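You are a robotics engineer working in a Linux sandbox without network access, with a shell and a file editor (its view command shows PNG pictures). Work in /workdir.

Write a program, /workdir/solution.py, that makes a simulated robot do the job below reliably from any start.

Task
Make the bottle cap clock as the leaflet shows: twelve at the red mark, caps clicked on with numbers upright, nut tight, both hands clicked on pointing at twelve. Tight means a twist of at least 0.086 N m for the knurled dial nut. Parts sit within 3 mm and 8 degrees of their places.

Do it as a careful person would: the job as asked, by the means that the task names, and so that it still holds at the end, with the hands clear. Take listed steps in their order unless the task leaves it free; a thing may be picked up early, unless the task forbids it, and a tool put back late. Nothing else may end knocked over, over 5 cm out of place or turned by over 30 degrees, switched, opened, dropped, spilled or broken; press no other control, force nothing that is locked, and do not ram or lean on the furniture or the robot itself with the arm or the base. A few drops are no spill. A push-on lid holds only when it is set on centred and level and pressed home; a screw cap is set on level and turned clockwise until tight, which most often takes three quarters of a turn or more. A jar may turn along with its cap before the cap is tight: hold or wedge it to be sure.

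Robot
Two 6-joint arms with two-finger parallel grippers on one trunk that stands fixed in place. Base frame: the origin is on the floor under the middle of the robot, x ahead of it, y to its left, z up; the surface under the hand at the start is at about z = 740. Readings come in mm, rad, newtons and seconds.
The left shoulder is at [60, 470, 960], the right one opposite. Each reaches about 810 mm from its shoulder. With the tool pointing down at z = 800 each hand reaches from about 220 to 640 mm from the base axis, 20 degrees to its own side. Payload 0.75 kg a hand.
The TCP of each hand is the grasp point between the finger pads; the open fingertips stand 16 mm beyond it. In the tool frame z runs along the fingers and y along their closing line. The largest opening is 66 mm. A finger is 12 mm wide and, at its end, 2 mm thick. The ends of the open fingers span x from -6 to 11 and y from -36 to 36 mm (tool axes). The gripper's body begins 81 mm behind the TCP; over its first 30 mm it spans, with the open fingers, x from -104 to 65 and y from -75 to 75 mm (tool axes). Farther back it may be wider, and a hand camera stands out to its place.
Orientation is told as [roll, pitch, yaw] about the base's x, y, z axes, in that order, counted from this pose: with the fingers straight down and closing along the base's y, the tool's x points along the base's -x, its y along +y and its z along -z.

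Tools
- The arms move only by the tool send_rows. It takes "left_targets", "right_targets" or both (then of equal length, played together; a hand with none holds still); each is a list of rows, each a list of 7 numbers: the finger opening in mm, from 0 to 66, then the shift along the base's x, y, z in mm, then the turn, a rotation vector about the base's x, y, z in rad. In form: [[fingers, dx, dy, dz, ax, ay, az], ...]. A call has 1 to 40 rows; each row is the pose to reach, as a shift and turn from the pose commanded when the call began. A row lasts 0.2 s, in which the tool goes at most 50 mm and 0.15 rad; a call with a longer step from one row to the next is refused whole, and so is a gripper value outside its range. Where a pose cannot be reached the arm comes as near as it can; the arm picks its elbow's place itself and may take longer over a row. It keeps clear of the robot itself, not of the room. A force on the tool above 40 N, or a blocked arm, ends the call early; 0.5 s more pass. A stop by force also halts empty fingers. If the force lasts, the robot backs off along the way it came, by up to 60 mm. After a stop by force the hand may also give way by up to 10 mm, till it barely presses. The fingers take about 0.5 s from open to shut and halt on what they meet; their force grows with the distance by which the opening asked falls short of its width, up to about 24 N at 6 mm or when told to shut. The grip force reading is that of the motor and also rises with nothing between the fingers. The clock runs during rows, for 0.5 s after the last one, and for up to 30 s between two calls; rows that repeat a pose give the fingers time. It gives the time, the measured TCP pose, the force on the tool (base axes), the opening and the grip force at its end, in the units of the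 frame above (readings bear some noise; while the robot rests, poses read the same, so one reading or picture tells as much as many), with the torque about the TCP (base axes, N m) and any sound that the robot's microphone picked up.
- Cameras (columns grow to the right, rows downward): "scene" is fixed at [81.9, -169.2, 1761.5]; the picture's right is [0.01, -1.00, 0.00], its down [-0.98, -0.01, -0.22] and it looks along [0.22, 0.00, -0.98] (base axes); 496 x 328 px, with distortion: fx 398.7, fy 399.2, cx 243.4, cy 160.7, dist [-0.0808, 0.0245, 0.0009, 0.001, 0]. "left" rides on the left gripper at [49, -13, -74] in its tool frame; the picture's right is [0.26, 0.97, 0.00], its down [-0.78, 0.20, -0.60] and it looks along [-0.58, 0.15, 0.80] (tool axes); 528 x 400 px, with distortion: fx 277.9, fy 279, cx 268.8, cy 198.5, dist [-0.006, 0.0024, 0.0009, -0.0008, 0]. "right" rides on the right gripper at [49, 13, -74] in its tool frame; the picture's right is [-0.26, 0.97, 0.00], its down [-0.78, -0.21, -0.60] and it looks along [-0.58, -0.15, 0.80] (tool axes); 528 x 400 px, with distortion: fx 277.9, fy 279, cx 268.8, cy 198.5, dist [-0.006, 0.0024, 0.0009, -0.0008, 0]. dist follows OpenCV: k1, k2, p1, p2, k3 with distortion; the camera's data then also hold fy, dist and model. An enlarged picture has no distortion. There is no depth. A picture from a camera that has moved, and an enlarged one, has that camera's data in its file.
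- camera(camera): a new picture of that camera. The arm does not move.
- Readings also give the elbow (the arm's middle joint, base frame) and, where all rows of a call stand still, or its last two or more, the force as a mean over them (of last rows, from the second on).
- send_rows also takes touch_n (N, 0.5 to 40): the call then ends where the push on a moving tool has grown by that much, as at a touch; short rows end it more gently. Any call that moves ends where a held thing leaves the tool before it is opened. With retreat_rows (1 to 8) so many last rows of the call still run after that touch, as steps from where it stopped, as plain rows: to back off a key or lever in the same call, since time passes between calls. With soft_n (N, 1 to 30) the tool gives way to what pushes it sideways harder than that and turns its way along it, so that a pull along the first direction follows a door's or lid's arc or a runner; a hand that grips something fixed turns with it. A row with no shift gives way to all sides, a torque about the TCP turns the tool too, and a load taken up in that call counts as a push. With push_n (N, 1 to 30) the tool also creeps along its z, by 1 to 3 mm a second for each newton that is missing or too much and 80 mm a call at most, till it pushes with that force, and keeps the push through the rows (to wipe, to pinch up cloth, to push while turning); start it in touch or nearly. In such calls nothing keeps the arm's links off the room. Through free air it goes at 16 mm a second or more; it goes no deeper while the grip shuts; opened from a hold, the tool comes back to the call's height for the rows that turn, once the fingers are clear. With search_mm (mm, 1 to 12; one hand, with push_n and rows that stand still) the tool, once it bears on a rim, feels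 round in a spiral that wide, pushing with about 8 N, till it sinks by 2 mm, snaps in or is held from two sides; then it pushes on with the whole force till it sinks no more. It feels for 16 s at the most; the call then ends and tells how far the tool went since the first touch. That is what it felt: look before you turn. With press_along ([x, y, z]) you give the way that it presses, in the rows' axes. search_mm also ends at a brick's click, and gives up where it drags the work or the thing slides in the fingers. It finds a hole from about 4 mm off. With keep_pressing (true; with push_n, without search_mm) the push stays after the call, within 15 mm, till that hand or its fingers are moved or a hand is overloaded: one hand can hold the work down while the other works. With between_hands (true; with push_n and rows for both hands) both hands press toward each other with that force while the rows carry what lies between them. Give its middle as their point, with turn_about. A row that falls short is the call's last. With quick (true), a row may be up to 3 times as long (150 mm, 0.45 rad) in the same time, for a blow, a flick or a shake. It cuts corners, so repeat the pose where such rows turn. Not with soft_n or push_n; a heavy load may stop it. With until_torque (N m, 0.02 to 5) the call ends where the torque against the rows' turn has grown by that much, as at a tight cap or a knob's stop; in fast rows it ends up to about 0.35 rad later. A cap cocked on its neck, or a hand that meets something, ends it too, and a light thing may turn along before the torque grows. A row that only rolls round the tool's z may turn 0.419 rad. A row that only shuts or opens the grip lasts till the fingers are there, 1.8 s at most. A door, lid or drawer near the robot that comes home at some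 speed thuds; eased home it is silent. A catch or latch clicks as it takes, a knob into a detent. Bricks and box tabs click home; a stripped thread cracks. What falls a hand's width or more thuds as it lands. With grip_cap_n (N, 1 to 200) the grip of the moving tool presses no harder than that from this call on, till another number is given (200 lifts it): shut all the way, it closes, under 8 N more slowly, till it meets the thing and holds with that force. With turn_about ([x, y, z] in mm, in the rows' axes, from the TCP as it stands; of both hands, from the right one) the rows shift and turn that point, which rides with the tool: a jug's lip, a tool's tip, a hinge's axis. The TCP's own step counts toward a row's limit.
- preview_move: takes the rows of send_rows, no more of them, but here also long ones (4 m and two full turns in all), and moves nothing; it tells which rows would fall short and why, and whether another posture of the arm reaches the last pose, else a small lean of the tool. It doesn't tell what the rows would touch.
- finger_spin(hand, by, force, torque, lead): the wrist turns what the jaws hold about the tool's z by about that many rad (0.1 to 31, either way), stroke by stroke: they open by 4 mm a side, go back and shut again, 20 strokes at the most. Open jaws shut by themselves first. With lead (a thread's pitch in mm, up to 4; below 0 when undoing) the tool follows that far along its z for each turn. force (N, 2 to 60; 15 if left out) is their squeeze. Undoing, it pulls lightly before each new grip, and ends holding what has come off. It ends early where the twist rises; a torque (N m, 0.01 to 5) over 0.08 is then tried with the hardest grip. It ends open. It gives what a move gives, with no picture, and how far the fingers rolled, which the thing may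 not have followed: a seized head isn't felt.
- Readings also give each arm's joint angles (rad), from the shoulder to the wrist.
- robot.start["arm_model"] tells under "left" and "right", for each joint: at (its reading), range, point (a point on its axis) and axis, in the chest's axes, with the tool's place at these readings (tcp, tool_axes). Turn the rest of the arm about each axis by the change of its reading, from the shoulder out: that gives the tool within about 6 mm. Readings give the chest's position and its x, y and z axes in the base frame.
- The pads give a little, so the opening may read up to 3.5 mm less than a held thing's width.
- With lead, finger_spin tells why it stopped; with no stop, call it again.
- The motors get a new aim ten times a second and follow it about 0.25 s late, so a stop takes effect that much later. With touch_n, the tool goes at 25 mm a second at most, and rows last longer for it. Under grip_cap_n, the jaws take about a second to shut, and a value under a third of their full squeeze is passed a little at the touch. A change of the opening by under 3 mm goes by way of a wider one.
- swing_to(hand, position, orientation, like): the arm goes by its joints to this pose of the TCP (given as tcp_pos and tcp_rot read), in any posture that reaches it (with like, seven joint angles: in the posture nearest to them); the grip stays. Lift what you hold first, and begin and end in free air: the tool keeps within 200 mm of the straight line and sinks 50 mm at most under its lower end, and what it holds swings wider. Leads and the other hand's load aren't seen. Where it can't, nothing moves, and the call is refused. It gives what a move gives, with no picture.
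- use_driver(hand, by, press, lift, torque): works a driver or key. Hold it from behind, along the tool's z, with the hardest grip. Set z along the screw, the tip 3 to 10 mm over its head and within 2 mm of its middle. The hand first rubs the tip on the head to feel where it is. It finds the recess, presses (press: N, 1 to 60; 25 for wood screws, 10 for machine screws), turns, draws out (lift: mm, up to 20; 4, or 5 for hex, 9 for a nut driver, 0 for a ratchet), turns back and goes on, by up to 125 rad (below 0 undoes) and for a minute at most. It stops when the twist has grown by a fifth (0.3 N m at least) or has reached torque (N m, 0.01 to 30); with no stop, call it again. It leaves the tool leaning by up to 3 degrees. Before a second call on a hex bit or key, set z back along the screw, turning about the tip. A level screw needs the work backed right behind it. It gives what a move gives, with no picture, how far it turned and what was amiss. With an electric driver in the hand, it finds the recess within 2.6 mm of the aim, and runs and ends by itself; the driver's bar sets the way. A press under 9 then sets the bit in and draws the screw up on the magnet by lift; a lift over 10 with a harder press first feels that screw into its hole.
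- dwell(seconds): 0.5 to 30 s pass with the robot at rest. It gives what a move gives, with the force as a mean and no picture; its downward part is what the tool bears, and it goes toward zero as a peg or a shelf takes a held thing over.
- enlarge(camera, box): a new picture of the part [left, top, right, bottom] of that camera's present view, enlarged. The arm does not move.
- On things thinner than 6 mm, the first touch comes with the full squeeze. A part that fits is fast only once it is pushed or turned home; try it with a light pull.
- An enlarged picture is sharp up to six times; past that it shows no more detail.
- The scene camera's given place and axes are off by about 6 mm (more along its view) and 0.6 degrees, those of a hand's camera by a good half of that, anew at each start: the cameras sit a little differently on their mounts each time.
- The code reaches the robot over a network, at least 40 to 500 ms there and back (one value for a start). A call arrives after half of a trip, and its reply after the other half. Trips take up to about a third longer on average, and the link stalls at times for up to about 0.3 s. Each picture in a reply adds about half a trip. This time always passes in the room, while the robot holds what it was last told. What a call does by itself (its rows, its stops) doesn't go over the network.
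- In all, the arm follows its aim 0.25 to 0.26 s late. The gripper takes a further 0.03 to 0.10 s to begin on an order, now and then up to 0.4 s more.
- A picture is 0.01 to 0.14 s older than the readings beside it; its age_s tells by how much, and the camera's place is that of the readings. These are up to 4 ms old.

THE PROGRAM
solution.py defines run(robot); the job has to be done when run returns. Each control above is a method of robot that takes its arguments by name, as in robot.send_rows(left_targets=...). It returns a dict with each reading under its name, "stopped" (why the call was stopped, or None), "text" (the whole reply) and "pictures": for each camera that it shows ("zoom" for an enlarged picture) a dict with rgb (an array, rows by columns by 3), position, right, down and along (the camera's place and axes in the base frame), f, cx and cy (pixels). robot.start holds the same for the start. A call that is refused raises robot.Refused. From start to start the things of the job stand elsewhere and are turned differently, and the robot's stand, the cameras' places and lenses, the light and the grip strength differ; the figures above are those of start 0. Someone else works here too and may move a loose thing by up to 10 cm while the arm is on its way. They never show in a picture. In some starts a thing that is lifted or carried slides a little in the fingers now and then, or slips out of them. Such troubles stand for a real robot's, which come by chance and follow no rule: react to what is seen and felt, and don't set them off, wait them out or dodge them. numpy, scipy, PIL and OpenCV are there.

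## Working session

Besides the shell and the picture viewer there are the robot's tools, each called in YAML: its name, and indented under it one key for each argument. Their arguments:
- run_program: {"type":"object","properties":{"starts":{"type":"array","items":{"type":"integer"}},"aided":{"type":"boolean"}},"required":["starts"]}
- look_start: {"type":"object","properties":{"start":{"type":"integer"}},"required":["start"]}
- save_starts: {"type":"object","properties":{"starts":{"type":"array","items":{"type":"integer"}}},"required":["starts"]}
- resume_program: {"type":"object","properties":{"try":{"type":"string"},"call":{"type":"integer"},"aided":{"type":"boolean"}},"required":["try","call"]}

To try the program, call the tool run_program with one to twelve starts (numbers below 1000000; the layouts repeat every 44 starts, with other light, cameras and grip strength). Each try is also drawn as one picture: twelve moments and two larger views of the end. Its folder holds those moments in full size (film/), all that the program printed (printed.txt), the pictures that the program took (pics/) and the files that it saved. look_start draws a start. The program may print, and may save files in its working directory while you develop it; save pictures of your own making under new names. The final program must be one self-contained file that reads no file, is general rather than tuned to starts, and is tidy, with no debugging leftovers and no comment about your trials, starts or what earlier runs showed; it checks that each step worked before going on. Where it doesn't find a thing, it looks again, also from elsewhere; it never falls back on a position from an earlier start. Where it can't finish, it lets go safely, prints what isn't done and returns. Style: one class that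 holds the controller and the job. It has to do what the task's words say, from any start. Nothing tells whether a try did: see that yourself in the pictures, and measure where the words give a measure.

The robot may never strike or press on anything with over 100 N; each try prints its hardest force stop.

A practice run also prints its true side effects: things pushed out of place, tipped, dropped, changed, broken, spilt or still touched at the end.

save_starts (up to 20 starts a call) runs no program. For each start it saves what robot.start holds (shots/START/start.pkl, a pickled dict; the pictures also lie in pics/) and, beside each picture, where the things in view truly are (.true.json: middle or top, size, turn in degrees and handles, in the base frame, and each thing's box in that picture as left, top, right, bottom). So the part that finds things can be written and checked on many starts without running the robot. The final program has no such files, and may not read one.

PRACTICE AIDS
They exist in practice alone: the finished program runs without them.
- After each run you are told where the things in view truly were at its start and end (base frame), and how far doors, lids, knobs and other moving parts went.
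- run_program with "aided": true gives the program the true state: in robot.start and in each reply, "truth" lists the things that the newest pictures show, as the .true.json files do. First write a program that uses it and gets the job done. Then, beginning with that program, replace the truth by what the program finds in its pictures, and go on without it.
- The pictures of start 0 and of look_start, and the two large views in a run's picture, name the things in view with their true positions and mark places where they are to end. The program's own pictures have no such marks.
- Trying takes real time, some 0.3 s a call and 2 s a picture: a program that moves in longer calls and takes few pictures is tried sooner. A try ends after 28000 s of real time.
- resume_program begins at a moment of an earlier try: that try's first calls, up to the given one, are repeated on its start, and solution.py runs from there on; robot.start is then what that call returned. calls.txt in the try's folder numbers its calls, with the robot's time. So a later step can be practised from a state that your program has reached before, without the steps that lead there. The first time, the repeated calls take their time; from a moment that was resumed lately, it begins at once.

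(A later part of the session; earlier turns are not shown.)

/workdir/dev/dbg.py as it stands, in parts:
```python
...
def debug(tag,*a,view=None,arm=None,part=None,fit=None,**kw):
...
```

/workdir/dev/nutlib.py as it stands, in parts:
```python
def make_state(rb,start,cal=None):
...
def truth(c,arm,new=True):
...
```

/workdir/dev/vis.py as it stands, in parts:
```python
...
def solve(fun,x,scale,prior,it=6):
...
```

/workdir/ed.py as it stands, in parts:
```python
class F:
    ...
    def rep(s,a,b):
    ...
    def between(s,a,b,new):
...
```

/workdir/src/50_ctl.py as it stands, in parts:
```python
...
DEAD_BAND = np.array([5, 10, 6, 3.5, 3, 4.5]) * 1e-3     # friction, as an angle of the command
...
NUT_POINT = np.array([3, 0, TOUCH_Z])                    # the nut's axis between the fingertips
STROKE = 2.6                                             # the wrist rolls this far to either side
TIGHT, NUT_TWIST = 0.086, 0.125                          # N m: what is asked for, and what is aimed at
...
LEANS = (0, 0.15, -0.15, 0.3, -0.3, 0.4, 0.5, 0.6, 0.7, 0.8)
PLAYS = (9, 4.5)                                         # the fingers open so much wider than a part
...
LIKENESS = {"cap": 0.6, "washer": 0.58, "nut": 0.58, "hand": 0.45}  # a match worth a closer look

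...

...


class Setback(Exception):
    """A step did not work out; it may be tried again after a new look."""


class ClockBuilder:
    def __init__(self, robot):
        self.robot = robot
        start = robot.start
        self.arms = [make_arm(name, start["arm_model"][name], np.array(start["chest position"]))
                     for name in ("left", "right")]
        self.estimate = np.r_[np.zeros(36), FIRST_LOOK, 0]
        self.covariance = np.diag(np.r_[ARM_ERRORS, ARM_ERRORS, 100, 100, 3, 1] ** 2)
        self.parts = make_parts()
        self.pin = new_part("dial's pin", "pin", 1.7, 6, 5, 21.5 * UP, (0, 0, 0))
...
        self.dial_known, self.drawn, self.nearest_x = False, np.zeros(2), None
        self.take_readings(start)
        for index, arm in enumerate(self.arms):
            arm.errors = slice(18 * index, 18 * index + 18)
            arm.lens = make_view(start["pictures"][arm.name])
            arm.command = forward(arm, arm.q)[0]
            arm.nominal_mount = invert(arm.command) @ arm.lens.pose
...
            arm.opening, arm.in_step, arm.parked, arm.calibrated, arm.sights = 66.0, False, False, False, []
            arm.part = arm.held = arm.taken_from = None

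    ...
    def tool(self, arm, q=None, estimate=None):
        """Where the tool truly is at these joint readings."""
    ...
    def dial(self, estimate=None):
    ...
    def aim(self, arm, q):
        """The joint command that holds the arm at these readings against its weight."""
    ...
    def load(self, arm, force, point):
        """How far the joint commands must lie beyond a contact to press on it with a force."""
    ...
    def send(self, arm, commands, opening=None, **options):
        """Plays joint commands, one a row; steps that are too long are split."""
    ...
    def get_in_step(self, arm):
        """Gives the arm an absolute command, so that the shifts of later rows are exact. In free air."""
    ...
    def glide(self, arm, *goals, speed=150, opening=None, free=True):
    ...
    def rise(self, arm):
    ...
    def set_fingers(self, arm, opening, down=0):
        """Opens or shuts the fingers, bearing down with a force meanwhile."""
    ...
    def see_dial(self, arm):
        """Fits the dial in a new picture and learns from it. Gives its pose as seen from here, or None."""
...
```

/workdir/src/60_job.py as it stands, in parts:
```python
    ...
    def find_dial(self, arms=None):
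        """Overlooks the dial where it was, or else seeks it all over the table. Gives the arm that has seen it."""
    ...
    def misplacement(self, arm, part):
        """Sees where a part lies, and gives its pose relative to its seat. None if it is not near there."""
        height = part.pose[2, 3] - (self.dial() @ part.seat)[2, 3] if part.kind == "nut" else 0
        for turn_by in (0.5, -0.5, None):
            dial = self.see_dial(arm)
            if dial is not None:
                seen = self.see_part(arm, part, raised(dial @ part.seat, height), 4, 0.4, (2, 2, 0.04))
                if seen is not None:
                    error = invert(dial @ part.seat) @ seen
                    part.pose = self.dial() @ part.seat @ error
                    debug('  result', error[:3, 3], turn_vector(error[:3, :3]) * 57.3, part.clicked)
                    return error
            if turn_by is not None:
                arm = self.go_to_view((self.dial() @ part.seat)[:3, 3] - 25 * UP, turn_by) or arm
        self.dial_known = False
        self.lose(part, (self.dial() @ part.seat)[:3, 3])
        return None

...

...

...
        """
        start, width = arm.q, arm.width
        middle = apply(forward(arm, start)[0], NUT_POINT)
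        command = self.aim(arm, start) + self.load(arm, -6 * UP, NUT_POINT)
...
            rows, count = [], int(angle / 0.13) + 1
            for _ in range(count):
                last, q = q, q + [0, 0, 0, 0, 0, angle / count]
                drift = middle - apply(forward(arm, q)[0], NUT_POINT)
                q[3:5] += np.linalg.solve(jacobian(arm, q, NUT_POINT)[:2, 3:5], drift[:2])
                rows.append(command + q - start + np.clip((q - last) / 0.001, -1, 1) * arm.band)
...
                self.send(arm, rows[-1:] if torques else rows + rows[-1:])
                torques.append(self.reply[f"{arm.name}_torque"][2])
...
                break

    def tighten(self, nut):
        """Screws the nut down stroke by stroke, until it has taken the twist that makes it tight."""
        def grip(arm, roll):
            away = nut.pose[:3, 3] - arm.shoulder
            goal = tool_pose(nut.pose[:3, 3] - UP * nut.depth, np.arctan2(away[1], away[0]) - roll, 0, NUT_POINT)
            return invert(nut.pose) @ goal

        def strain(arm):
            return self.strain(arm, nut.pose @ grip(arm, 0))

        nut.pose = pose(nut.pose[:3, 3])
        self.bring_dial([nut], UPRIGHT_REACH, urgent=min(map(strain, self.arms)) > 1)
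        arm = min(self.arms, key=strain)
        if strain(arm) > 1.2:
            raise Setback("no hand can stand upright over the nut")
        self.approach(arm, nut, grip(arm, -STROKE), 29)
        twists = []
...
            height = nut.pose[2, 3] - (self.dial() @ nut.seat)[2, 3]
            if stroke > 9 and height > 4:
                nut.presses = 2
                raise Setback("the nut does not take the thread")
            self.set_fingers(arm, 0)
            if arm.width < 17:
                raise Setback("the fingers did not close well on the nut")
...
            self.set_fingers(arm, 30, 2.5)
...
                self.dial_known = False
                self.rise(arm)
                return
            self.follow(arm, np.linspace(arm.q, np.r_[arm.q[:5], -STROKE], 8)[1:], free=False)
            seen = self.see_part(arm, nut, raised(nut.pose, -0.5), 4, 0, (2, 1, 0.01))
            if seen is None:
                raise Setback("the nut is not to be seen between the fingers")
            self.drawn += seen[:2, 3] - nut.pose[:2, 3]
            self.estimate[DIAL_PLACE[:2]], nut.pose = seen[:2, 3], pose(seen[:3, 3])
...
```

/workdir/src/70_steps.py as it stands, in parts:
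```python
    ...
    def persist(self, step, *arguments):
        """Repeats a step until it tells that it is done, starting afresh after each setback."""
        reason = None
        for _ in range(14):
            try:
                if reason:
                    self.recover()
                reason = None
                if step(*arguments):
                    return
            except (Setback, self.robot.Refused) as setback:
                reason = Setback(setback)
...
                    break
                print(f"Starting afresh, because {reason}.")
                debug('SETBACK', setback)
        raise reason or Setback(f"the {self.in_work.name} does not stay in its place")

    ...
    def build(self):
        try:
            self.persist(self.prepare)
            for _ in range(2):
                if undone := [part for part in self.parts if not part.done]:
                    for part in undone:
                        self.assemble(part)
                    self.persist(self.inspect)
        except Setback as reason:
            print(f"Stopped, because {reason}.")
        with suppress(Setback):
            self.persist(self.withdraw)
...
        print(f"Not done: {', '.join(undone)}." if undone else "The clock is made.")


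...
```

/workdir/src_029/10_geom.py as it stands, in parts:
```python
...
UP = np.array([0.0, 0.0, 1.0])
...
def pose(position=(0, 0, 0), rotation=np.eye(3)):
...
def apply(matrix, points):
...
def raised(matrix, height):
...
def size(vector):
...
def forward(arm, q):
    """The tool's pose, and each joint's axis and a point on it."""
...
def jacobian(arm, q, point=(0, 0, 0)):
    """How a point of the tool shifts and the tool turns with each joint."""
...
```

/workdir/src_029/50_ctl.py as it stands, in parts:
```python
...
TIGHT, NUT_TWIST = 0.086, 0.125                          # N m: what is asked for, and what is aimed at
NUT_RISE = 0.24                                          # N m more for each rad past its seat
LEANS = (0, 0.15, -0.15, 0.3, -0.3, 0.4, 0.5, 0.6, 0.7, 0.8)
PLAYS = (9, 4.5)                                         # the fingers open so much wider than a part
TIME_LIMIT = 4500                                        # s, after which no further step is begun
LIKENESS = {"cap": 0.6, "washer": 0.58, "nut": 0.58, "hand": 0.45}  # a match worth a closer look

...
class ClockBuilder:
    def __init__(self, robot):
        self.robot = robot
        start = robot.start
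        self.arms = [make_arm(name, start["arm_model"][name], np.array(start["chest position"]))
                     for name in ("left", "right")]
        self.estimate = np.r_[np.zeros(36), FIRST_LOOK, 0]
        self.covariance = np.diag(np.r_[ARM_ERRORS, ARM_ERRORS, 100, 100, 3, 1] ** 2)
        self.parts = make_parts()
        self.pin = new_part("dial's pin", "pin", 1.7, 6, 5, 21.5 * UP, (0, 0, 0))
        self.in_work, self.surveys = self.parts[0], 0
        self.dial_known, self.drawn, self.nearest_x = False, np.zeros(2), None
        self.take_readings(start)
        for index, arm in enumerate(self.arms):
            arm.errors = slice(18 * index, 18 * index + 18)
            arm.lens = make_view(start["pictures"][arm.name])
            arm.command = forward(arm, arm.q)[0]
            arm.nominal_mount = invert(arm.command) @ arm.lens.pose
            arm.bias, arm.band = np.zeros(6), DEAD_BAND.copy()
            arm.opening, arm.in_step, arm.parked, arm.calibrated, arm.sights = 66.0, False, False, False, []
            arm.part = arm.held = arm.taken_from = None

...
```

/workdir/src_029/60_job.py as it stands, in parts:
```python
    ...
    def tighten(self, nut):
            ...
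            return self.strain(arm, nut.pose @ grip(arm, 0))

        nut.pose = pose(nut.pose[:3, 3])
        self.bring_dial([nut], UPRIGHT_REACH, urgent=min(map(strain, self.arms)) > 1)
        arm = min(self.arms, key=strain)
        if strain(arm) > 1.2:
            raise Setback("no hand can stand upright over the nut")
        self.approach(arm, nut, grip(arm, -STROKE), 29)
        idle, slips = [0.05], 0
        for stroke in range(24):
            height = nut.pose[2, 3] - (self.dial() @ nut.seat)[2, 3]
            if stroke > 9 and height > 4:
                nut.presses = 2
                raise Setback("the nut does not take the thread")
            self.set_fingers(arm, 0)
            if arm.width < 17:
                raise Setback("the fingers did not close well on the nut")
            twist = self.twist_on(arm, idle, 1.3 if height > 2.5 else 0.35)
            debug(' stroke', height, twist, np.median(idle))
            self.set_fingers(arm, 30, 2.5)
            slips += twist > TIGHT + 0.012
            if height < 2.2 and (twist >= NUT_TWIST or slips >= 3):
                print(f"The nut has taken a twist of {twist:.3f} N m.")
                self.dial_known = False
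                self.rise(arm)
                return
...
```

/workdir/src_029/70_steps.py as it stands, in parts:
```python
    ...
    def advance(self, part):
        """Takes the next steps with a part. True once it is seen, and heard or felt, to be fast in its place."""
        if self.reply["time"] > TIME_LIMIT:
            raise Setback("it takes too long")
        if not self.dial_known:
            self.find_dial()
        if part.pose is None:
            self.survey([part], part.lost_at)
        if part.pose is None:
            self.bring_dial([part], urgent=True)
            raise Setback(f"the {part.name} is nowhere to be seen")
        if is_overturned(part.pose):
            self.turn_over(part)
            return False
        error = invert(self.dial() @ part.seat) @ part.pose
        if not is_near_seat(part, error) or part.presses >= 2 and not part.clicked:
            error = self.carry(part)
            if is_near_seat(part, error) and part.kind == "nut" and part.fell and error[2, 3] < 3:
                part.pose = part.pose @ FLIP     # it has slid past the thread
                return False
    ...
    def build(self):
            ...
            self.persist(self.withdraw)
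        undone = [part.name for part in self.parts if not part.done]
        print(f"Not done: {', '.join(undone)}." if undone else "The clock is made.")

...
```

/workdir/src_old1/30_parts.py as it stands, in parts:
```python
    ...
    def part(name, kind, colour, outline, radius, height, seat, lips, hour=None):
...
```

resume_program:
  try: "029_start345"
  call: 1019
  aided: true

```text
start 345: the program ran to its end; ended at 1683 s after 162 calls; force stops 0; side effects: none; picture: runs/032_start345/film.png
truly, at the start (base frame, mm): clock dial middle [520.0, -16.0, 773.0], turned -90.0 degrees; brass washer middle [497.0, 289.0, 758.0], turned 90.0 degrees; number one cap middle [516.0, -188.0, 760.0], turned -70.0 degrees; number two cap middle [583.0, 157.0, 760.0], turned -125.0 degrees; number three cap middle [517.0, -253.0, 760.0], turned -82.0 degrees; number four cap middle [443.0, 156.0, 760.0], turned -35.0 degrees; number five cap middle [583.0, 222.0, 760.0], turned -105.0 degrees; number six cap middle [586.0, -187.0, 760.0], turned -60.0 degrees; number seven cap middle [443.0, 221.0, 760.0], turned -150.0 degrees; number eight cap middle [587.0, -252.0, 760.0], turned -78.0 degrees; number nine cap middle [513.0, 156.0, 760.0], turned -115.0 degrees; number ten cap middle [446.0, -188.0, 760.0], turned -50.0 degrees; number eleven cap middle [447.0, -253.0, 760.0], turned -98.0 degrees; number twelve cap middle [513.0, 221.0, 760.0], turned -135.0 degrees; knurled dial nut middle [567.0, 290.0, 758.0], turned 90.0 degrees; hour hand middle [473.0, -321.0, 760.0], turned -90.0 degrees
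truly, at the end (base frame, mm): clock dial middle [419.0, -71.0, 773.0], turned -108.0 degrees; number three cap middle [390.0, -160.0, 778.0], turned -108.0 degrees; number four cap middle [349.0, -134.0, 778.0], turned -107.0 degrees; number five cap middle [327.0, -91.0, 778.0], turned -107.0 degrees; number six cap middle [330.0, -42.0, 778.0], turned -108.0 degrees; number seven cap middle [356.0, -1.0, 778.0], turned -109.0 degrees; number eight cap middle [399.0, 21.0, 778.0], turned -108.0 degrees; number nine cap middle [448.0, 19.0, 778.0], turned -108.0 degrees; number ten cap middle [489.0, -8.0, 778.0], turned -108.0 degrees; number eleven cap middle [511.0, -51.0, 778.0], turned -108.0 degrees; number twelve cap middle [509.0, -99.0, 778.0], turned -111.0 degrees; knurled dial nut middle [419.0, -71.0, 780.0], turned 5.0 degrees; hour hand middle [473.0, -322.0, 760.0], turned -89.0 degrees; minute hand middle [579.0, -321.0, 760.0], turned -89.0 degrees; clock project board middle [500.0, -17.0, 751.0], turned -89.0 degrees; clock leaflet middle [783.0, -131.0, 873.0], turned -88.0 degrees
```

```bash
cd /workdir; cut -d' ' -f3- $(ls -d runs/*_start345 | tail -1)/trace.txt | sed 's/lag 0.0 //; s/  */ /g' | cut -c1-120
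```

```text
 seen 22 [-0.06 -0.62 -0.01] 0.01
 seen 0 [ 0.2 -0.16 -0.2 ] 0.01
 at grip [ 0.28 -0.13 -0.85]
 truth NUT 299 z 780.0 at [433.0, -64.0] dial yaw -82.0
 f -1.46 tq [0.05] w 18.4 20.8 d [-0.2 -0.33 1.18] F [ 0.71 1.93 -1.5 ] 
 f -0.26 tq [0.08] w 18.4 20.4 d [-0.31 -0.52 1.66] F [ 3.05 0.87 -1.42] 
 truth NUT 176 z 780.0 at [432.0, -65.0] dial yaw -82.0 seen [-2.27 -0.47 0.8 ]
 gap [0.14 0.5 0.73]
STROKE 6 0.15 5.6
 f -0.9 tq [0.06] w 18.4 20.4 d [0. 0.07 0.79] F [-1.23 -1.45 -6.13] 
 f -0.75 tq [0.07] w 18.4 20.9 d [0.03 0.2 0.79] F [-2.03 -2.56 -5.35] 
 f -0.6 tq [0.06] w 18.4 20.9 d [0.16 0.37 0.9 ] F [-3.33 -1.91 -6.05] 
 f -0.45 tq [0.07] w 18.4 21.2 d [0.15 0.44 0.87] F [ 1.72 1.17 -1.17] 
 f -0.3 tq [0.13] w 18.4 21.6 d [0.15 0.54 0.97] F [-1.95 -1.49 -5.13] 
 f -0.15 tq [0.13] w 18.4 21.0 d [0.39 0.67 1.07] F [-1.48 -0.92 -4.72] 
 f 0.0 tq [0.2] w 18.4 20.3 d [0.63 0.74 0.98] F [-1.77 0.13 -5.53] 
 f 0.15 tq [0.23] w 18.4 20.7 d [0.83 0.85 0.95] F [ 2.55 -0.41 -1.96] 
 f 0.3 tq [0.2] w 19.0 20.5 d [1.09 0.91 1.95] F [ 1.23 -0.31 0.22] 
 truth NUT 120 z 780.0 at [429.0, -65.0] dial yaw -81.0 seen [-2.37 0.14 0.28]
 gap [-0.36 0.37 -0.35]
STROKE 6 0.15 5.6
 f -0.9 tq [0.16] w 19.0 21.6 d [ 0.39 -0.23 -0.01] F [ 1.62 0.21 -3.08] 
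 f -0.75 tq [0.12] w 19.0 20.7 d [ 0.02 -0.23 0.1 ] F [ 1.64 -0.94 -3.4 ] 
 f -0.6 tq [0.05] w 18.4 21.1 d [-0.23 -0.24 0.38] F [-2.05 -1.99 -4.34] 
 f -0.45 tq [0.24] w 18.4 20.6 d [-0.54 -0.29 0.71] F [-3.31 -0.37 -2.64] 
 f -0.3 tq [0.15] w 19.0 21.0 d [ 0.25 -0.23 0.69] F [ 2.05 0.06 -2.77] 
 f -0.15 tq [0.1] w 19.0 21.4 d [ 0.13 -0.21 0.9 ] F [-3.64 -1.06 -3.25] 
 f -0.0 tq [0.02] w 18.7 20.9 d [ 0.47 -0.51 1.49] F [-3.84 -0.29 -3.25] 
 f 0.15 tq [0.17] w 18.4 21.2 d [ 0.53 -0.43 1.67] F [-3.33 0.42 -3.05] 
 f 0.3 tq [0.22] w 18.7 21.2 d [ 0.64 -0.53 1.8 ] F [-2.14 0.27 -3.43] 
 truth NUT 119 z 780.0 at [428.0, -65.0] dial yaw -81.0 seen [-1.06 -0.45 0.53]
 gap [ 0.44 0.02 -0.25]
STROKE 3 0.15 5.6
 f -0.89 tq [0.18] w 19.0 21.0 d [ 0.68 -0.21 0.08] F [ 1.27 1.63 -0.75] 
 f -0.74 tq [0.17] w 19.0 20.8 d [ 0.11 -0.14 0.38] F [ 1.09 1.02 -0.07] 
 f -0.59 tq [0.08] w 18.7 20.7 d [ 0.7 -0.11 0.37] F [1.64 1.69 0.34] 
 f -0.44 tq [0.12] w 18.4 21.2 d [0.49 0.02 0.29] F [-2.77 -1.48 -2.66] 
 f -0.29 tq [0.21] w 18.7 20.8 d [1.22 0.2 0.4 ] F [-0.67 -1.01 -0.91] 
 f -0.14 tq [0.11] w 19.0 20.8 d [1.02 0.36 0.51] F [2.86 0.39 1.16] 
 f 0.01 tq [0.07] w 19.0 21.1 d [1.35 0.31 0.6 ] F [-0.43 0.79 -1.73] 
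 f 0.16 tq [0.07] w 18.4 21.0 d [1.86 0.44 0.62] F [-0.69 0.52 -1.83] 
 f 0.31 tq [0.22] w 18.4 20.9 d [1.7 0.19 0.62] F [-2.17 1.05 -2.26] 
 truth NUT 117 z 780.0 at [428.0, -65.0] dial yaw -84.0 seen [0.22 0.35 0.24]
 gap [-0.15 -0.05 -0.63]
STROKE 0 0.15 5.6
 f -0.89 tq [0.22] w 18.7 20.4 d [ 0.11 -0.73 -0.33] F [-0.93 -2.09 -1.62] 
 f -0.74 tq [0.06] w 19.0 21.0 d [ 0.41 0.76 -0.22] F [2.77 1.45 0.06] 
 f -0.59 tq [0.16] w 19.0 20.8 d [ 0.49 -0.3 -0.44] F [ 2.7 1.36 -0.06] 
 f -0.44 tq [0.05] w 18.7 21.0 d [ 0.25 -0.43 -0.23] F [-2.75 -2.64 -0.12] 
 f -0.29 tq [0.1] w 18.4 21.1 d [ 1.21 -0.41 -0.34] F [3.43 1.72 0.65] 
 f -0.14 tq [0.13] w 18.7 21.1 d [ 0.42 -0.06 -0.24] F [ 0.76 -0.15 -0.89] 
 f 0.01 tq [0.18] w 19.0 21.1 d [ 0.48 -0.47 -0.32] F [ 0.08 -0.07 -0.3 ] 
 f 0.16 tq [0.02] w 19.0 20.8 d [ 1.01 -0.35 -0.52] F [ 2.37 -0.53 -0.66] 
 f 0.31 tq [0.07] w 18.4 20.8 d [ 0.2 -0.57 -0.4 ] F [-1.76 0.8 -0.43] 
 truth NUT 117 z 780.0 at [427.0, -65.0] dial yaw -93.0 seen [-1.24 -0.97 0.46]
 gap [ 0.22 -0.5 0.01]
STROKE 0 0.15 6.8
 f -0.9 tq [0.08] w 18.4 21.5 d [-0.53 -0.44 -0.12] F [0.63 0.51 0.01] 
 f -0.75 tq [0.2] w 18.4 21.6 d [-0.48 -0.14 -0.14] F [-0.11 -0.31 0.8 ] 
 f -0.6 tq [0.08] w 19.0 21.1 d [-0.25 -0.03 -0.22] F [-2.66 -0.54 -1.95] 
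 f -0.45 tq [0.14] w 19.0 21.0 d [-0.05 0.03 -0.19] F [-2.69 -1.1 -0.84] 
 f -0.3 tq [0.08] w 18.7 21.2 d [ 0.19 -0.03 -0.28] F [-1.75 -0.29 -1.83] 
 f -0.15 tq [0.11] w 18.4 21.1 d [ 0.51 -0.37 -0.3 ] F [-4.33 -0.98 -1.56] 
 f 0.0 tq [0.16] w 18.4 20.9 d [ 0.85 -0.77 -0.39] F [ 0.12 -0.78 -0.18] 
 f 0.15 tq [0.09] w 19.0 21.5 d [ 0.68 -0.59 -0.49] F [ 2.41 -0.08 0.03] 
 f 0.3 tq [0.13] w 19.0 20.8 d [ 0.54 -1.1 -0.46] F [-2.01 0.42 -0.13] 
 truth NUT 115 z 780.0 at [425.0, -67.0] dial yaw -102.0 seen [-2.54 -2.22 0.87]
 gap [0.05 0.11 0.53]
STROKE 3 0.15 6.8
 f -0.89 tq [0.08] w 19.0 21.4 d [ 1.12 -0.35 0.12] F [-2.37 -2.35 -4.57] 
 f -0.74 tq [0.] w 18.4 21.2 d [2.03 0.01 0.14] F [-0.86 -0.08 -1.92] 
 f -0.59 tq [0.12] w 18.4 20.7 d [ 1.23 0.62 -0.09] F [ 3.85 2.29 -0.09] 
 f -0.44 tq [0.17] w 19.0 21.4 d [0.06 0.64 0.19] F [ 0.14 1.11 -1.2 ] 
 f -0.29 tq [0.11] w 19.0 21.0 d [ 1.22 0.57 -0.18] F [1.64 1.44 0.93] 
 f -0.14 tq [0.04] w 18.7 20.7 d [ 0.94 0.38 -0.2 ] F [ 2.14 1.58 -0.27] 
 f 0.01 tq [0.19] w 18.4 20.7 d [ 1.24 0.09 -0. ] F [-0.99 1.56 -0.64] 
 f 0.16 tq [0.13] w 18.7 21.0 d [ 1.12 -0.17 0.12] F [ 0.81 0.12 -0.79] 
 f 0.31 tq [0.12] w 19.0 21.2 d [ 1.62 -0.34 0.05] F [ 0.15 0.14 -1.8 ] 
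 truth NUT 115 z 780.0 at [423.0, -69.0] dial yaw -105.0 seen [-1.71 -1.19 0.43]
 gap [-0. -0.08 0.41]
STROKE 3 1.35 5.6
 f 0.31 tq [0.12] w 19.0 20.2 d [1.25 0.15 0.91] F [ 0.13 0.35 -2.31] 
 truth NUT 114 z 780.0 at [422.0, -69.0] dial yaw -105.0 seen [-1.03 -0.42 0.14]
 gap [-0.5 0.14 0.49]
STROKE 0 1.35 5.6
 f 0.31 tq [0.08] w 19.0 20.7 d [ 0.02 -0.55 -0.28] F [ 3.84 -1.57 -0.53] 
 truth NUT 114 z 780.0 at [420.0, -71.0] dial yaw -107.0 seen [-2.28 -1.45 1.04]
 gap [-0.25 -0.43 0.08]
STROKE 0 0.15 4
 f -0.89 tq [0.19] w 19.0 20.8 d [ 0.05 0.44 -0. ] F [ 0.4 1.29 -0.37] 
 f -0.74 tq [0.11] w 18.7 20.8 d [-0.63 0.39 0. ] F [ 2.06 2.14 -0.15] 
 f -0.59 tq [0.07] w 18.4 21.2 d [-0.09 0.41 -0.12] F [ 1.03 1.58 -0.78] 
 f -0.44 tq [0.18] w 18.4 21.0 d [-0.1 0.72 -0.33] F [1.56 1.11 0.53] 
 f -0.29 tq [0.16] w 19.0 20.8 d [ 0.02 0.63 -0.29] F [-1.99 -0.84 -2.53] 
 f -0.14 tq [0.06] w 18.7 21.0 d [ 0.57 0.3 -0.41] F [-0.5 -0.15 -2.91] 
 f 0.01 tq [0.03] w 18.4 21.4 d [ 0.24 0.36 -0.19] F [-2.12 0.15 -1.13] 
 f 0.16 tq [0.27] w 18.4 20.4 d [ 0.51 0.47 -0.29] F [-0.51 -0.17 0.1 ] 
 f 0.31 tq [0.14] w 18.7 21.1 d [ 1.01 0.7 -0.38] F [0.58 0. 0.01] 
 truth NUT 113 z 780.0 at [419.0, -71.0] dial yaw -108.0 seen [-0.6 0.02 0.75]
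 gap [ 0.29 -0.31 -0.44]
```

```bash
cd /workdir && python - <<'E'
from ed import F
F('60_job.py').between('    def twist_on(self','    def tighten(self','''    def twist_on(self, arm, twists, step):
        """Turns the gripped nut through one stroke of the wrist, and adds the twist at each step to a list.

        While it resists the steps are short, for the twist peaks only briefly before the fingers slide.
        """
        start, width = arm.q, arm.width
        middle = apply(forward(arm, start)[0], NUT_POINT)
        command = self.aim(arm, start) + self.load(arm, -6 * UP, NUT_POINT)
        q, places = start, []
        while q[5] < STROKE - 0.01 and not is_screwed_home(twists):
            resists = max(twists[-9:], default=0) > FELT_TWIST
            angle = min(STROKE - q[5], 0.11 if resists else step)
            rows, count = [], int(angle / 0.13) + 1
            for _ in range(count):
                last, q = q, q + [0, 0, 0, 0, 0, angle / count]
                drift = middle - apply(forward(arm, q)[0], NUT_POINT)
                q[3:5] += np.linalg.solve(jacobian(arm, q, NUT_POINT)[:2, 3:5], drift[:2])
                rows.append(command + q - start + np.clip((q - last) / 0.001, -1, 1) * arm.band)
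            idle, torques = np.median(arm.idle_torques), []
            while not torques or len(torques) < 4 and torques[0] - idle > FELT_TWIST:
                self.send(arm, rows[-1:] if torques else rows + rows[-1:])
                torques.append(self.reply[f"{arm.name}_torque"][2])
            twists.append(np.mean(torques) - idle)
            if not resists and twists[-1] <= FELT_TWIST:
                arm.idle_torques.append(torques[0])
            places.append(apply(forward(arm, arm.q)[0], NUT_POINT)[:2])
            debug('   twist', q[5], round(twists[-1], 3), arm.width, places[-1] - middle[:2])
            if width - arm.width > 1.5 or size(places[-1] - places[0]) > 2.5:
                break

''')
F('60_job.py').rep('''        idle, slips = [0.05], 0
        for stroke in range(24):''','''        twists = []
        for stroke in range(20):''')
F('60_job.py').between('''            twist = self.twist_on(arm, idle''','''                self.dial_known = False
                self.rise(arm)''','''            self.twist_on(arm, twists, 1.3 if height > 2.5 else 0.35)
            debug(' stroke', height, max(twists), np.median(arm.idle_torques), self.reply[f"{arm.name}_gripper_force"])
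            self.set_fingers(arm, 30, 2.5)
            if height > 2.2:
                twists.clear()
            if is_screwed_home(twists):
                self.nut_twist = max(twists)
                print(f"The nut has taken a twist of {self.nut_twist:.3f} N m.")
''')
F('50_ctl.py').rep('''NUT_RISE = 0.24                                          # N m more for each rad past its seat
''','''FELT_TWIST = 0.05                                        # N m that stand out from the readings' noise
''')
F('50_ctl.py').rep('''TIME_LIMIT = 4500                                        # s, after which no further step is begun
''','''TIME_LIMIT = 4500                                        # s, after which a setback ends the job
''')
F('50_ctl.py').rep('''        self.in_work, self.surveys = self.parts[0], 0
''','''        self.in_work, self.surveys, self.nut_twist = self.parts[0], 0, 0
''')
F('50_ctl.py').rep('''            arm.bias, arm.band = np.zeros(6), DEAD_BAND.copy()
''','''            arm.bias, arm.band, arm.idle_torques = np.zeros(6), DEAD_BAND.copy(), [0.06]
''')
F('50_ctl.py').rep('''class Setback(Exception):''','''def is_screwed_home(twists):
    """Whether a nut has taken the twist aimed at, a lesser one several times, or all that the fingers can give."""
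    twists = np.array(twists)
    return (twists >= NUT_TWIST).any() or (twists > TIGHT + 0.012).sum() >= 4 or (twists > FELT_TWIST).sum() >= 30


class Setback(Exception):''')
F('70_steps.py').rep('''        if self.reply["time"] > TIME_LIMIT:
            raise Setback("it takes too long")
''','')
F('70_steps.py').rep('''                reason = Setback(setback)
                print(''','''                reason = Setback(setback)
                if self.reply["time"] > TIME_LIMIT and step != self.withdraw:
                    break
                print(''')
F('70_steps.py').rep('''        undone = [part.name for part in self.parts if not part.done]
''','''        undone = [part.name for part in self.parts if not part.done or part.kind == "nut" and self.nut_twist < TIGHT]
''')
E
awk '/def tighten/{f=1} /def move_dial/{f=0} f' src/60_job.py
cat > dev/n3.py <<'E'
def body(rb):
    c=make_state(rb,345,'/workdir/dev/cal345.pkl'); R=c.arms[1]; nut=c.parts[13]
    c.set_fingers(R,40); c.glide(R,raised(c.tool(R),45),speed=60,free=False); c.get_in_step(R)
    c.see_dial(R); c.nearest_x=420
    nut.pose=pose((c.dial()@nut.seat)[:3,3]+UP)
    c.tighten(nut); debug('truth',truth(c,R))
    R.idle_torques=[.06]; R.bias[:]=[.004,-.006,.008,0,.004,0]
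    c.find_dial([R]); c.tighten(nut); debug('truth',truth(c,R))
E
./mk.sh dev/dbg.py dev/nutlib.py dev/n3.py; rm -f trace.txt
```

```text
    def tighten(self, nut):
        """Screws the nut down stroke by stroke, until it has taken the twist that makes it tight."""
        def grip(arm, roll):
            away = nut.pose[:3, 3] - arm.shoulder
            goal = tool_pose(nut.pose[:3, 3] - UP * nut.depth, np.arctan2(away[1], away[0]) - roll, 0, NUT_POINT)
            return invert(nut.pose) @ goal

        def strain(arm):
            return self.strain(arm, nut.pose @ grip(arm, 0))

        nut.pose = pose(nut.pose[:3, 3])
        self.bring_dial([nut], UPRIGHT_REACH, urgent=min(map(strain, self.arms)) > 1)
        arm = min(self.arms, key=strain)
        if strain(arm) > 1.2:
            raise Setback("no hand can stand upright over the nut")
        self.approach(arm, nut, grip(arm, -STROKE), 29)
        twists = []
        for stroke in range(20):
            height = nut.pose[2, 3] - (self.dial() @ nut.seat)[2, 3]
            if stroke > 9 and height > 4:
                nut.presses = 2
                raise Setback("the nut does not take the thread")
            self.set_fingers(arm, 0)
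            if arm.width < 17:
                raise Setback("the fingers did not close well on the nut")
            self.twist_on(arm, twists, 1.3 if height > 2.5 else 0.35)
            debug(' stroke', height, max(twists), np.median(arm.idle_torques), self.reply[f"{arm.name}_gripper_force"])
            self.set_fingers(arm, 30, 2.5)
            if height > 2.2:
                twists.clear()
            if is_screwed_home(twists):
                self.nut_twist = max(twists)
                print(f"The nut has taken a twist of {self.nut_twist:.3f} N m.")
                self.dial_known = False
                self.rise(arm)
                return
            self.follow(arm, np.linspace(arm.q, np.r_[arm.q[:5], -STROKE], 8)[1:], free=False)
            seen = self.see_part(arm, nut, raised(nut.pose, -0.5), 4, 0, (2, 1, 0.01))
            if seen is None:
                raise Setback("the nut is not to be seen between the fingers")
            self.drawn += seen[:2, 3] - nut.pose[:2, 3]
            self.estimate[DIAL_PLACE[:2]], nut.pose = seen[:2, 3], pose(seen[:3, 3])
            self.settle(arm, nut.pose @ grip(arm, -STROKE), NUT_POINT, 0.6, 0.9)
        raise Setback("the nut does not get tight")
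```

resume_program:
  try: "029_start345"
  call: 1019
  aided: true

```text
start 345: the program ran to its end; ended at 1837 s after 367 calls; force stops 0; side effects: none; picture: runs/033_start345/film.png
truly, at the start (base frame, mm): clock dial middle [520.0, -16.0, 773.0], turned -90.0 degrees; brass washer middle [497.0, 289.0, 758.0], turned 90.0 degrees; number one cap middle [516.0, -188.0, 760.0], turned -70.0 degrees; number two cap middle [583.0, 157.0, 760.0], turned -125.0 degrees; number three cap middle [517.0, -253.0, 760.0], turned -82.0 degrees; number four cap middle [443.0, 156.0, 760.0], turned -35.0 degrees; number five cap middle [583.0, 222.0, 760.0], turned -105.0 degrees; number six cap middle [586.0, -187.0, 760.0], turned -60.0 degrees; number seven cap middle [443.0, 221.0, 760.0], turned -150.0 degrees; number eight cap middle [587.0, -252.0, 760.0], turned -78.0 degrees; number nine cap middle [513.0, 156.0, 760.0], turned -115.0 degrees; number ten cap middle [446.0, -188.0, 760.0], turned -50.0 degrees; number eleven cap middle [447.0, -253.0, 760.0], turned -98.0 degrees; number twelve cap middle [513.0, 221.0, 760.0], turned -135.0 degrees; knurled dial nut middle [567.0, 290.0, 758.0], turned 90.0 degrees; hour hand middle [473.0, -321.0, 760.0], turned -90.0 degrees
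truly, at the end (base frame, mm): clock dial middle [421.0, -71.0, 773.0], turned -84.0 degrees; number three cap middle [431.0, -164.0, 778.0], turned -84.0 degrees; number four cap middle [383.0, -157.0, 778.0], turned -83.0 degrees; number five cap middle [345.0, -126.0, 778.0], turned -83.0 degrees; number six cap middle [328.0, -80.0, 778.0], turned -84.0 degrees; number seven cap middle [335.0, -32.0, 778.0], turned -86.0 degrees; number eight cap middle [366.0, 5.0, 778.0], turned -84.0 degrees; number nine cap middle [412.0, 23.0, 778.0], turned -84.0 degrees; number ten cap middle [460.0, 15.0, 778.0], turned -85.0 degrees; number eleven cap middle [497.0, -16.0, 778.0], turned -84.0 degrees; number twelve cap middle [515.0, -61.0, 778.0], turned -87.0 degrees; knurled dial nut middle [421.0, -71.0, 780.0], turned 23.0 degrees; hour hand middle [473.0, -323.0, 760.0], turned -89.0 degrees; minute hand middle [579.0, -322.0, 760.0], turned -89.0 degrees; clock project board middle [500.0, -18.0, 751.0], turned -89.0 degrees; clock leaflet middle [783.0, -131.0, 873.0], turned -88.0 degrees
The nut has taken a twist of 0.110 N m.
The nut has taken a twist of 0.113 N m.
```

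```bash
cd /workdir; cut -d' ' -f3- $(ls -d runs/*_start345 | tail -1)/trace.txt | sed 's/  */ /g' | cut -c1-120
```

```text
bring [437.45 -64.29] [437.45 -64.29] 0.0 0.0 False
 seen 22 [-0.1 -0.63 -0.08] 0.01
 seen 0 [-0.06 -0.26 -0.08] 0.01
 at grip [ 0.53 0.29 -0.69]
 twist -2.31 0.03 19.0 [0.05 0.03]
 twist -1.96 -0.04 19.0 [0.11 0.05]
 twist -1.61 0.02 19.0 [-0.02 0.18]
 twist -1.26 0.01 18.7 [0.13 0.31]
 twist -0.91 0.0 18.4 [0.59 0.31]
 twist -0.56 0.01 18.4 [0.82 0.15]
 twist -0.21 -0.02 18.4 [ 0.84 -0.13]
 twist 0.14 0.01 18.4 [ 1.02 -0.26]
 twist 0.49 0.03 18.4 [ 1.07 -0.68]
 twist 0.84 0.07 18.4 [ 0.34 -0.88]
 twist 0.95 0.05 19.0 [-0.48 -0.64]
 twist 1.06 0.04 19.0 [-1.33 -0.19]
 twist 1.17 0.03 19.0 [-0.5 -0.45]
 twist 1.28 -0.02 18.7 [-0.64 -0.28]
 twist 1.39 0.04 18.4 [ 0.03 -0.76]
 twist 1.5 0.09 18.7 [ 0.47 -1.34]
 twist 1.61 0.08 19.0 [ 1.45 -2.28]
 stroke 0.83 0.09 0.08 21.3
 twist -2.54 -0.03 18.7 [-0.35 -0.05]
 twist -2.43 -0.04 18.4 [ 0.01 -0.01]
 twist -2.32 0.05 18.4 [-0.27 -0.08]
 twist -2.21 0.06 18.7 [-0.34 0.19]
 twist -2.1 0.03 19.0 [-0.54 0.19]
 twist -1.99 0.02 19.0 [-0.57 0.35]
 twist -1.88 -0.02 18.7 [-0.55 0.53]
 twist -1.77 -0.01 18.4 [-1.14 0.72]
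 twist -1.66 0.1 18.4 [-0.99 0.88]
 twist -1.55 0.07 18.7 [-0.74 1.28]
 twist -1.44 0.08 19.0 [-1.3 0.94]
 twist -1.33 0.05 19.0 [-1.19 1.14]
 twist -1.22 0.01 18.7 [-0.95 1.4 ]
 twist -1.11 -0.04 18.4 [-1.69 0.03]
 twist -1.0 0.09 18.4 [-1.41 -0.32]
 twist -0.89 0.07 19.0 [-1.19 -1.16]
 twist -0.78 0.04 19.0 [-1.12 -0.58]
 twist -0.67 0.03 19.0 [-1.28 -1.05]
 twist -0.56 -0.02 18.7 [-1.08 -0.3 ]
 twist -0.45 0.04 18.4 [-1.18 -0.74]
 twist -0.34 0.1 18.7 [-1.29 -1.02]
 twist -0.23 0.06 19.0 [-1.46 -1.32]
 twist -0.12 0.05 19.0 [-1.55 -1.25]
 twist -0.01 0.03 19.0 [-2.03 -2.15]
 stroke 0.57 0.1 0.08 20.5
 twist -2.54 0.05 19.0 [-0.42 -0.1 ]
 twist -2.43 -0.01 18.7 [-0.14 0.19]
 twist -2.32 0.0 18.4 [-0.72 0.39]
 twist -2.21 0.07 18.4 [-1.1 0.86]
 twist -2.1 0.06 19.0 [-1.02 1.17]
 twist -1.99 0.05 19.0 [-1.39 1.5 ]
 twist -1.88 -0.02 19.0 [-1.98 2.16]
 stroke -0.04 0.1 0.08 21.3
 twist -2.54 0.0 19.0 [-0.44 -0.12]
 twist -2.43 -0.06 18.7 [-0.49 0.15]
 twist -2.32 -0.01 18.4 [-0.51 0.45]
 twist -2.21 0.08 18.4 [-0.92 0.27]
 twist -2.1 0.07 19.0 [-1.11 0.45]
 twist -1.99 0.06 19.0 [-1.1 0.96]
 twist -1.88 0.04 19.0 [-0.97 1.21]
 twist -1.77 -0.06 18.7 [-1.85 1.66]
 twist -1.66 0.04 18.4 [-2.56 1.99]
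 stroke -0.42 0.1 0.08 20.4
 twist -2.53 0.03 19.0 [-0.91 -0.94]
 twist -2.42 0.02 18.7 [-1.33 -0.76]
 twist -2.31 0.03 18.4 [-1.88 -0.43]
 twist -2.2 0.07 18.4 [-1.65 -0.17]
 twist -2.09 0.07 18.7 [-2.73 0.41]
 twist -1.98 0.0 19.0 [-3.07 0.9 ]
 stroke 0.34 0.1 0.08 21.5
 twist -2.54 0.04 19.0 [-0.06 0.06]
 twist -2.43 0.03 18.7 [0.04 0.11]
 twist -2.32 -0.05 18.4 [0.21 0.28]
 twist -2.21 0.06 18.4 [0.28 0.39]
 twist -2.1 0.08 18.7 [0.03 0.63]
 twist -1.99 0.06 19.0 [-0.21 0.21]
 twist -1.88 0.03 19.0 [-0.42 0.57]
 twist -1.77 0.0 18.7 [-0.51 0.89]
 twist -1.66 0.01 18.4 [-0.57 1.14]
 twist -1.55 0.07 18.4 [-0.79 1.13]
 twist -1.44 0.11 18.7 [-0.66 1.35]
 twist -1.33 0.05 19.0 [-1.13 0.96]
 twist -1.22 -0.01 19.0 [-0.53 0.67]
 twist -1.11 0.01 18.7 [-0.56 0.81]
 twist -1.0 0.03 18.4 [-0.23 -0.01]
 twist -0.89 0.07 18.4 [-0.17 -0.29]
 twist -0.78 0.08 18.7 [-0.06 -0.63]
 twist -0.67 0.06 19.0 [-0.11 -0.95]
 twist -0.56 0.04 19.0 [-0.21 -1.69]
 twist -0.45 -0.02 18.7 [-0.11 -1.21]
 twist -0.34 0.0 18.4 [-0.6 -2.09]
 twist -0.23 0.07 18.4 [-0.3 -1.33]
 twist -0.12 0.07 18.7 [-0.46 -1.47]
 stroke 0.07 0.11 0.08 20.9
truth NUT 110 z 780.0 at [423.0, -68.0] dial yaw -84.0
bring [424.88 -65.46] [424.88 -65.46] 0.0 0.0 False
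 seen 22 [-3.63 0.23 0.48] 0.02
 seen 0 [ 0.19 0.05 -0.5 ] 0.01
 at grip [-0.49 -0.46 -0.37]
 twist -2.3 0.02 18.7 [0.6 0.24]
 twist -1.95 0.07 19.0 [-0.71 1.12]
 twist -1.84 0.02 19.0 [-1.3 1.65]
 twist -1.73 0.01 19.0 [-1.35 1.82]
 stroke 0.05 0.07 0.07 20.9
 twist -2.54 0.07 19.0 [0.09 0.02]
 twist -2.43 0.03 19.0 [0.15 0.18]
 twist -2.32 -0.02 18.7 [-0.45 0.29]
 twist -2.21 0.01 18.4 [-0.29 0.53]
 twist -2.1 0.1 18.4 [-1.45 0.36]
 twist -1.99 0.11 18.7 [-2.11 0.83]
 twist -1.88 0.08 19.0 [-2.66 1.57]
 stroke -0.41 0.11 0.07 20.8
 twist -2.53 0.04 19.0 [0.17 0.12]
 twist -2.42 0.01 19.0 [0.44 0.32]
 twist -2.31 0.02 18.7 [-0.44 0.57]
 twist -2.2 -0.04 18.4 [-1.37 0.39]
 twist -2.09 0.1 18.4 [-1.94 0.91]
 twist -1.98 0.1 18.7 [-2.79 1.5 ]
 stroke -0.62 0.11 0.07 21.3
 twist -2.54 0.07 19.0 [-0.15 0.03]
 twist -2.43 0.03 19.0 [-0.24 0.2 ]
 twist -2.32 0.0 19.0 [-0.28 0.45]
 twist -2.21 -0.03 18.4 [-0.26 0.32]
 twist -2.1 0.11 18.4 [ 0.83 -0.02]
 stroke -0.75 0.11 0.07 20.5
truth NUT 107 z 780.0 at [421.0, -71.0] dial yaw -84.0
```

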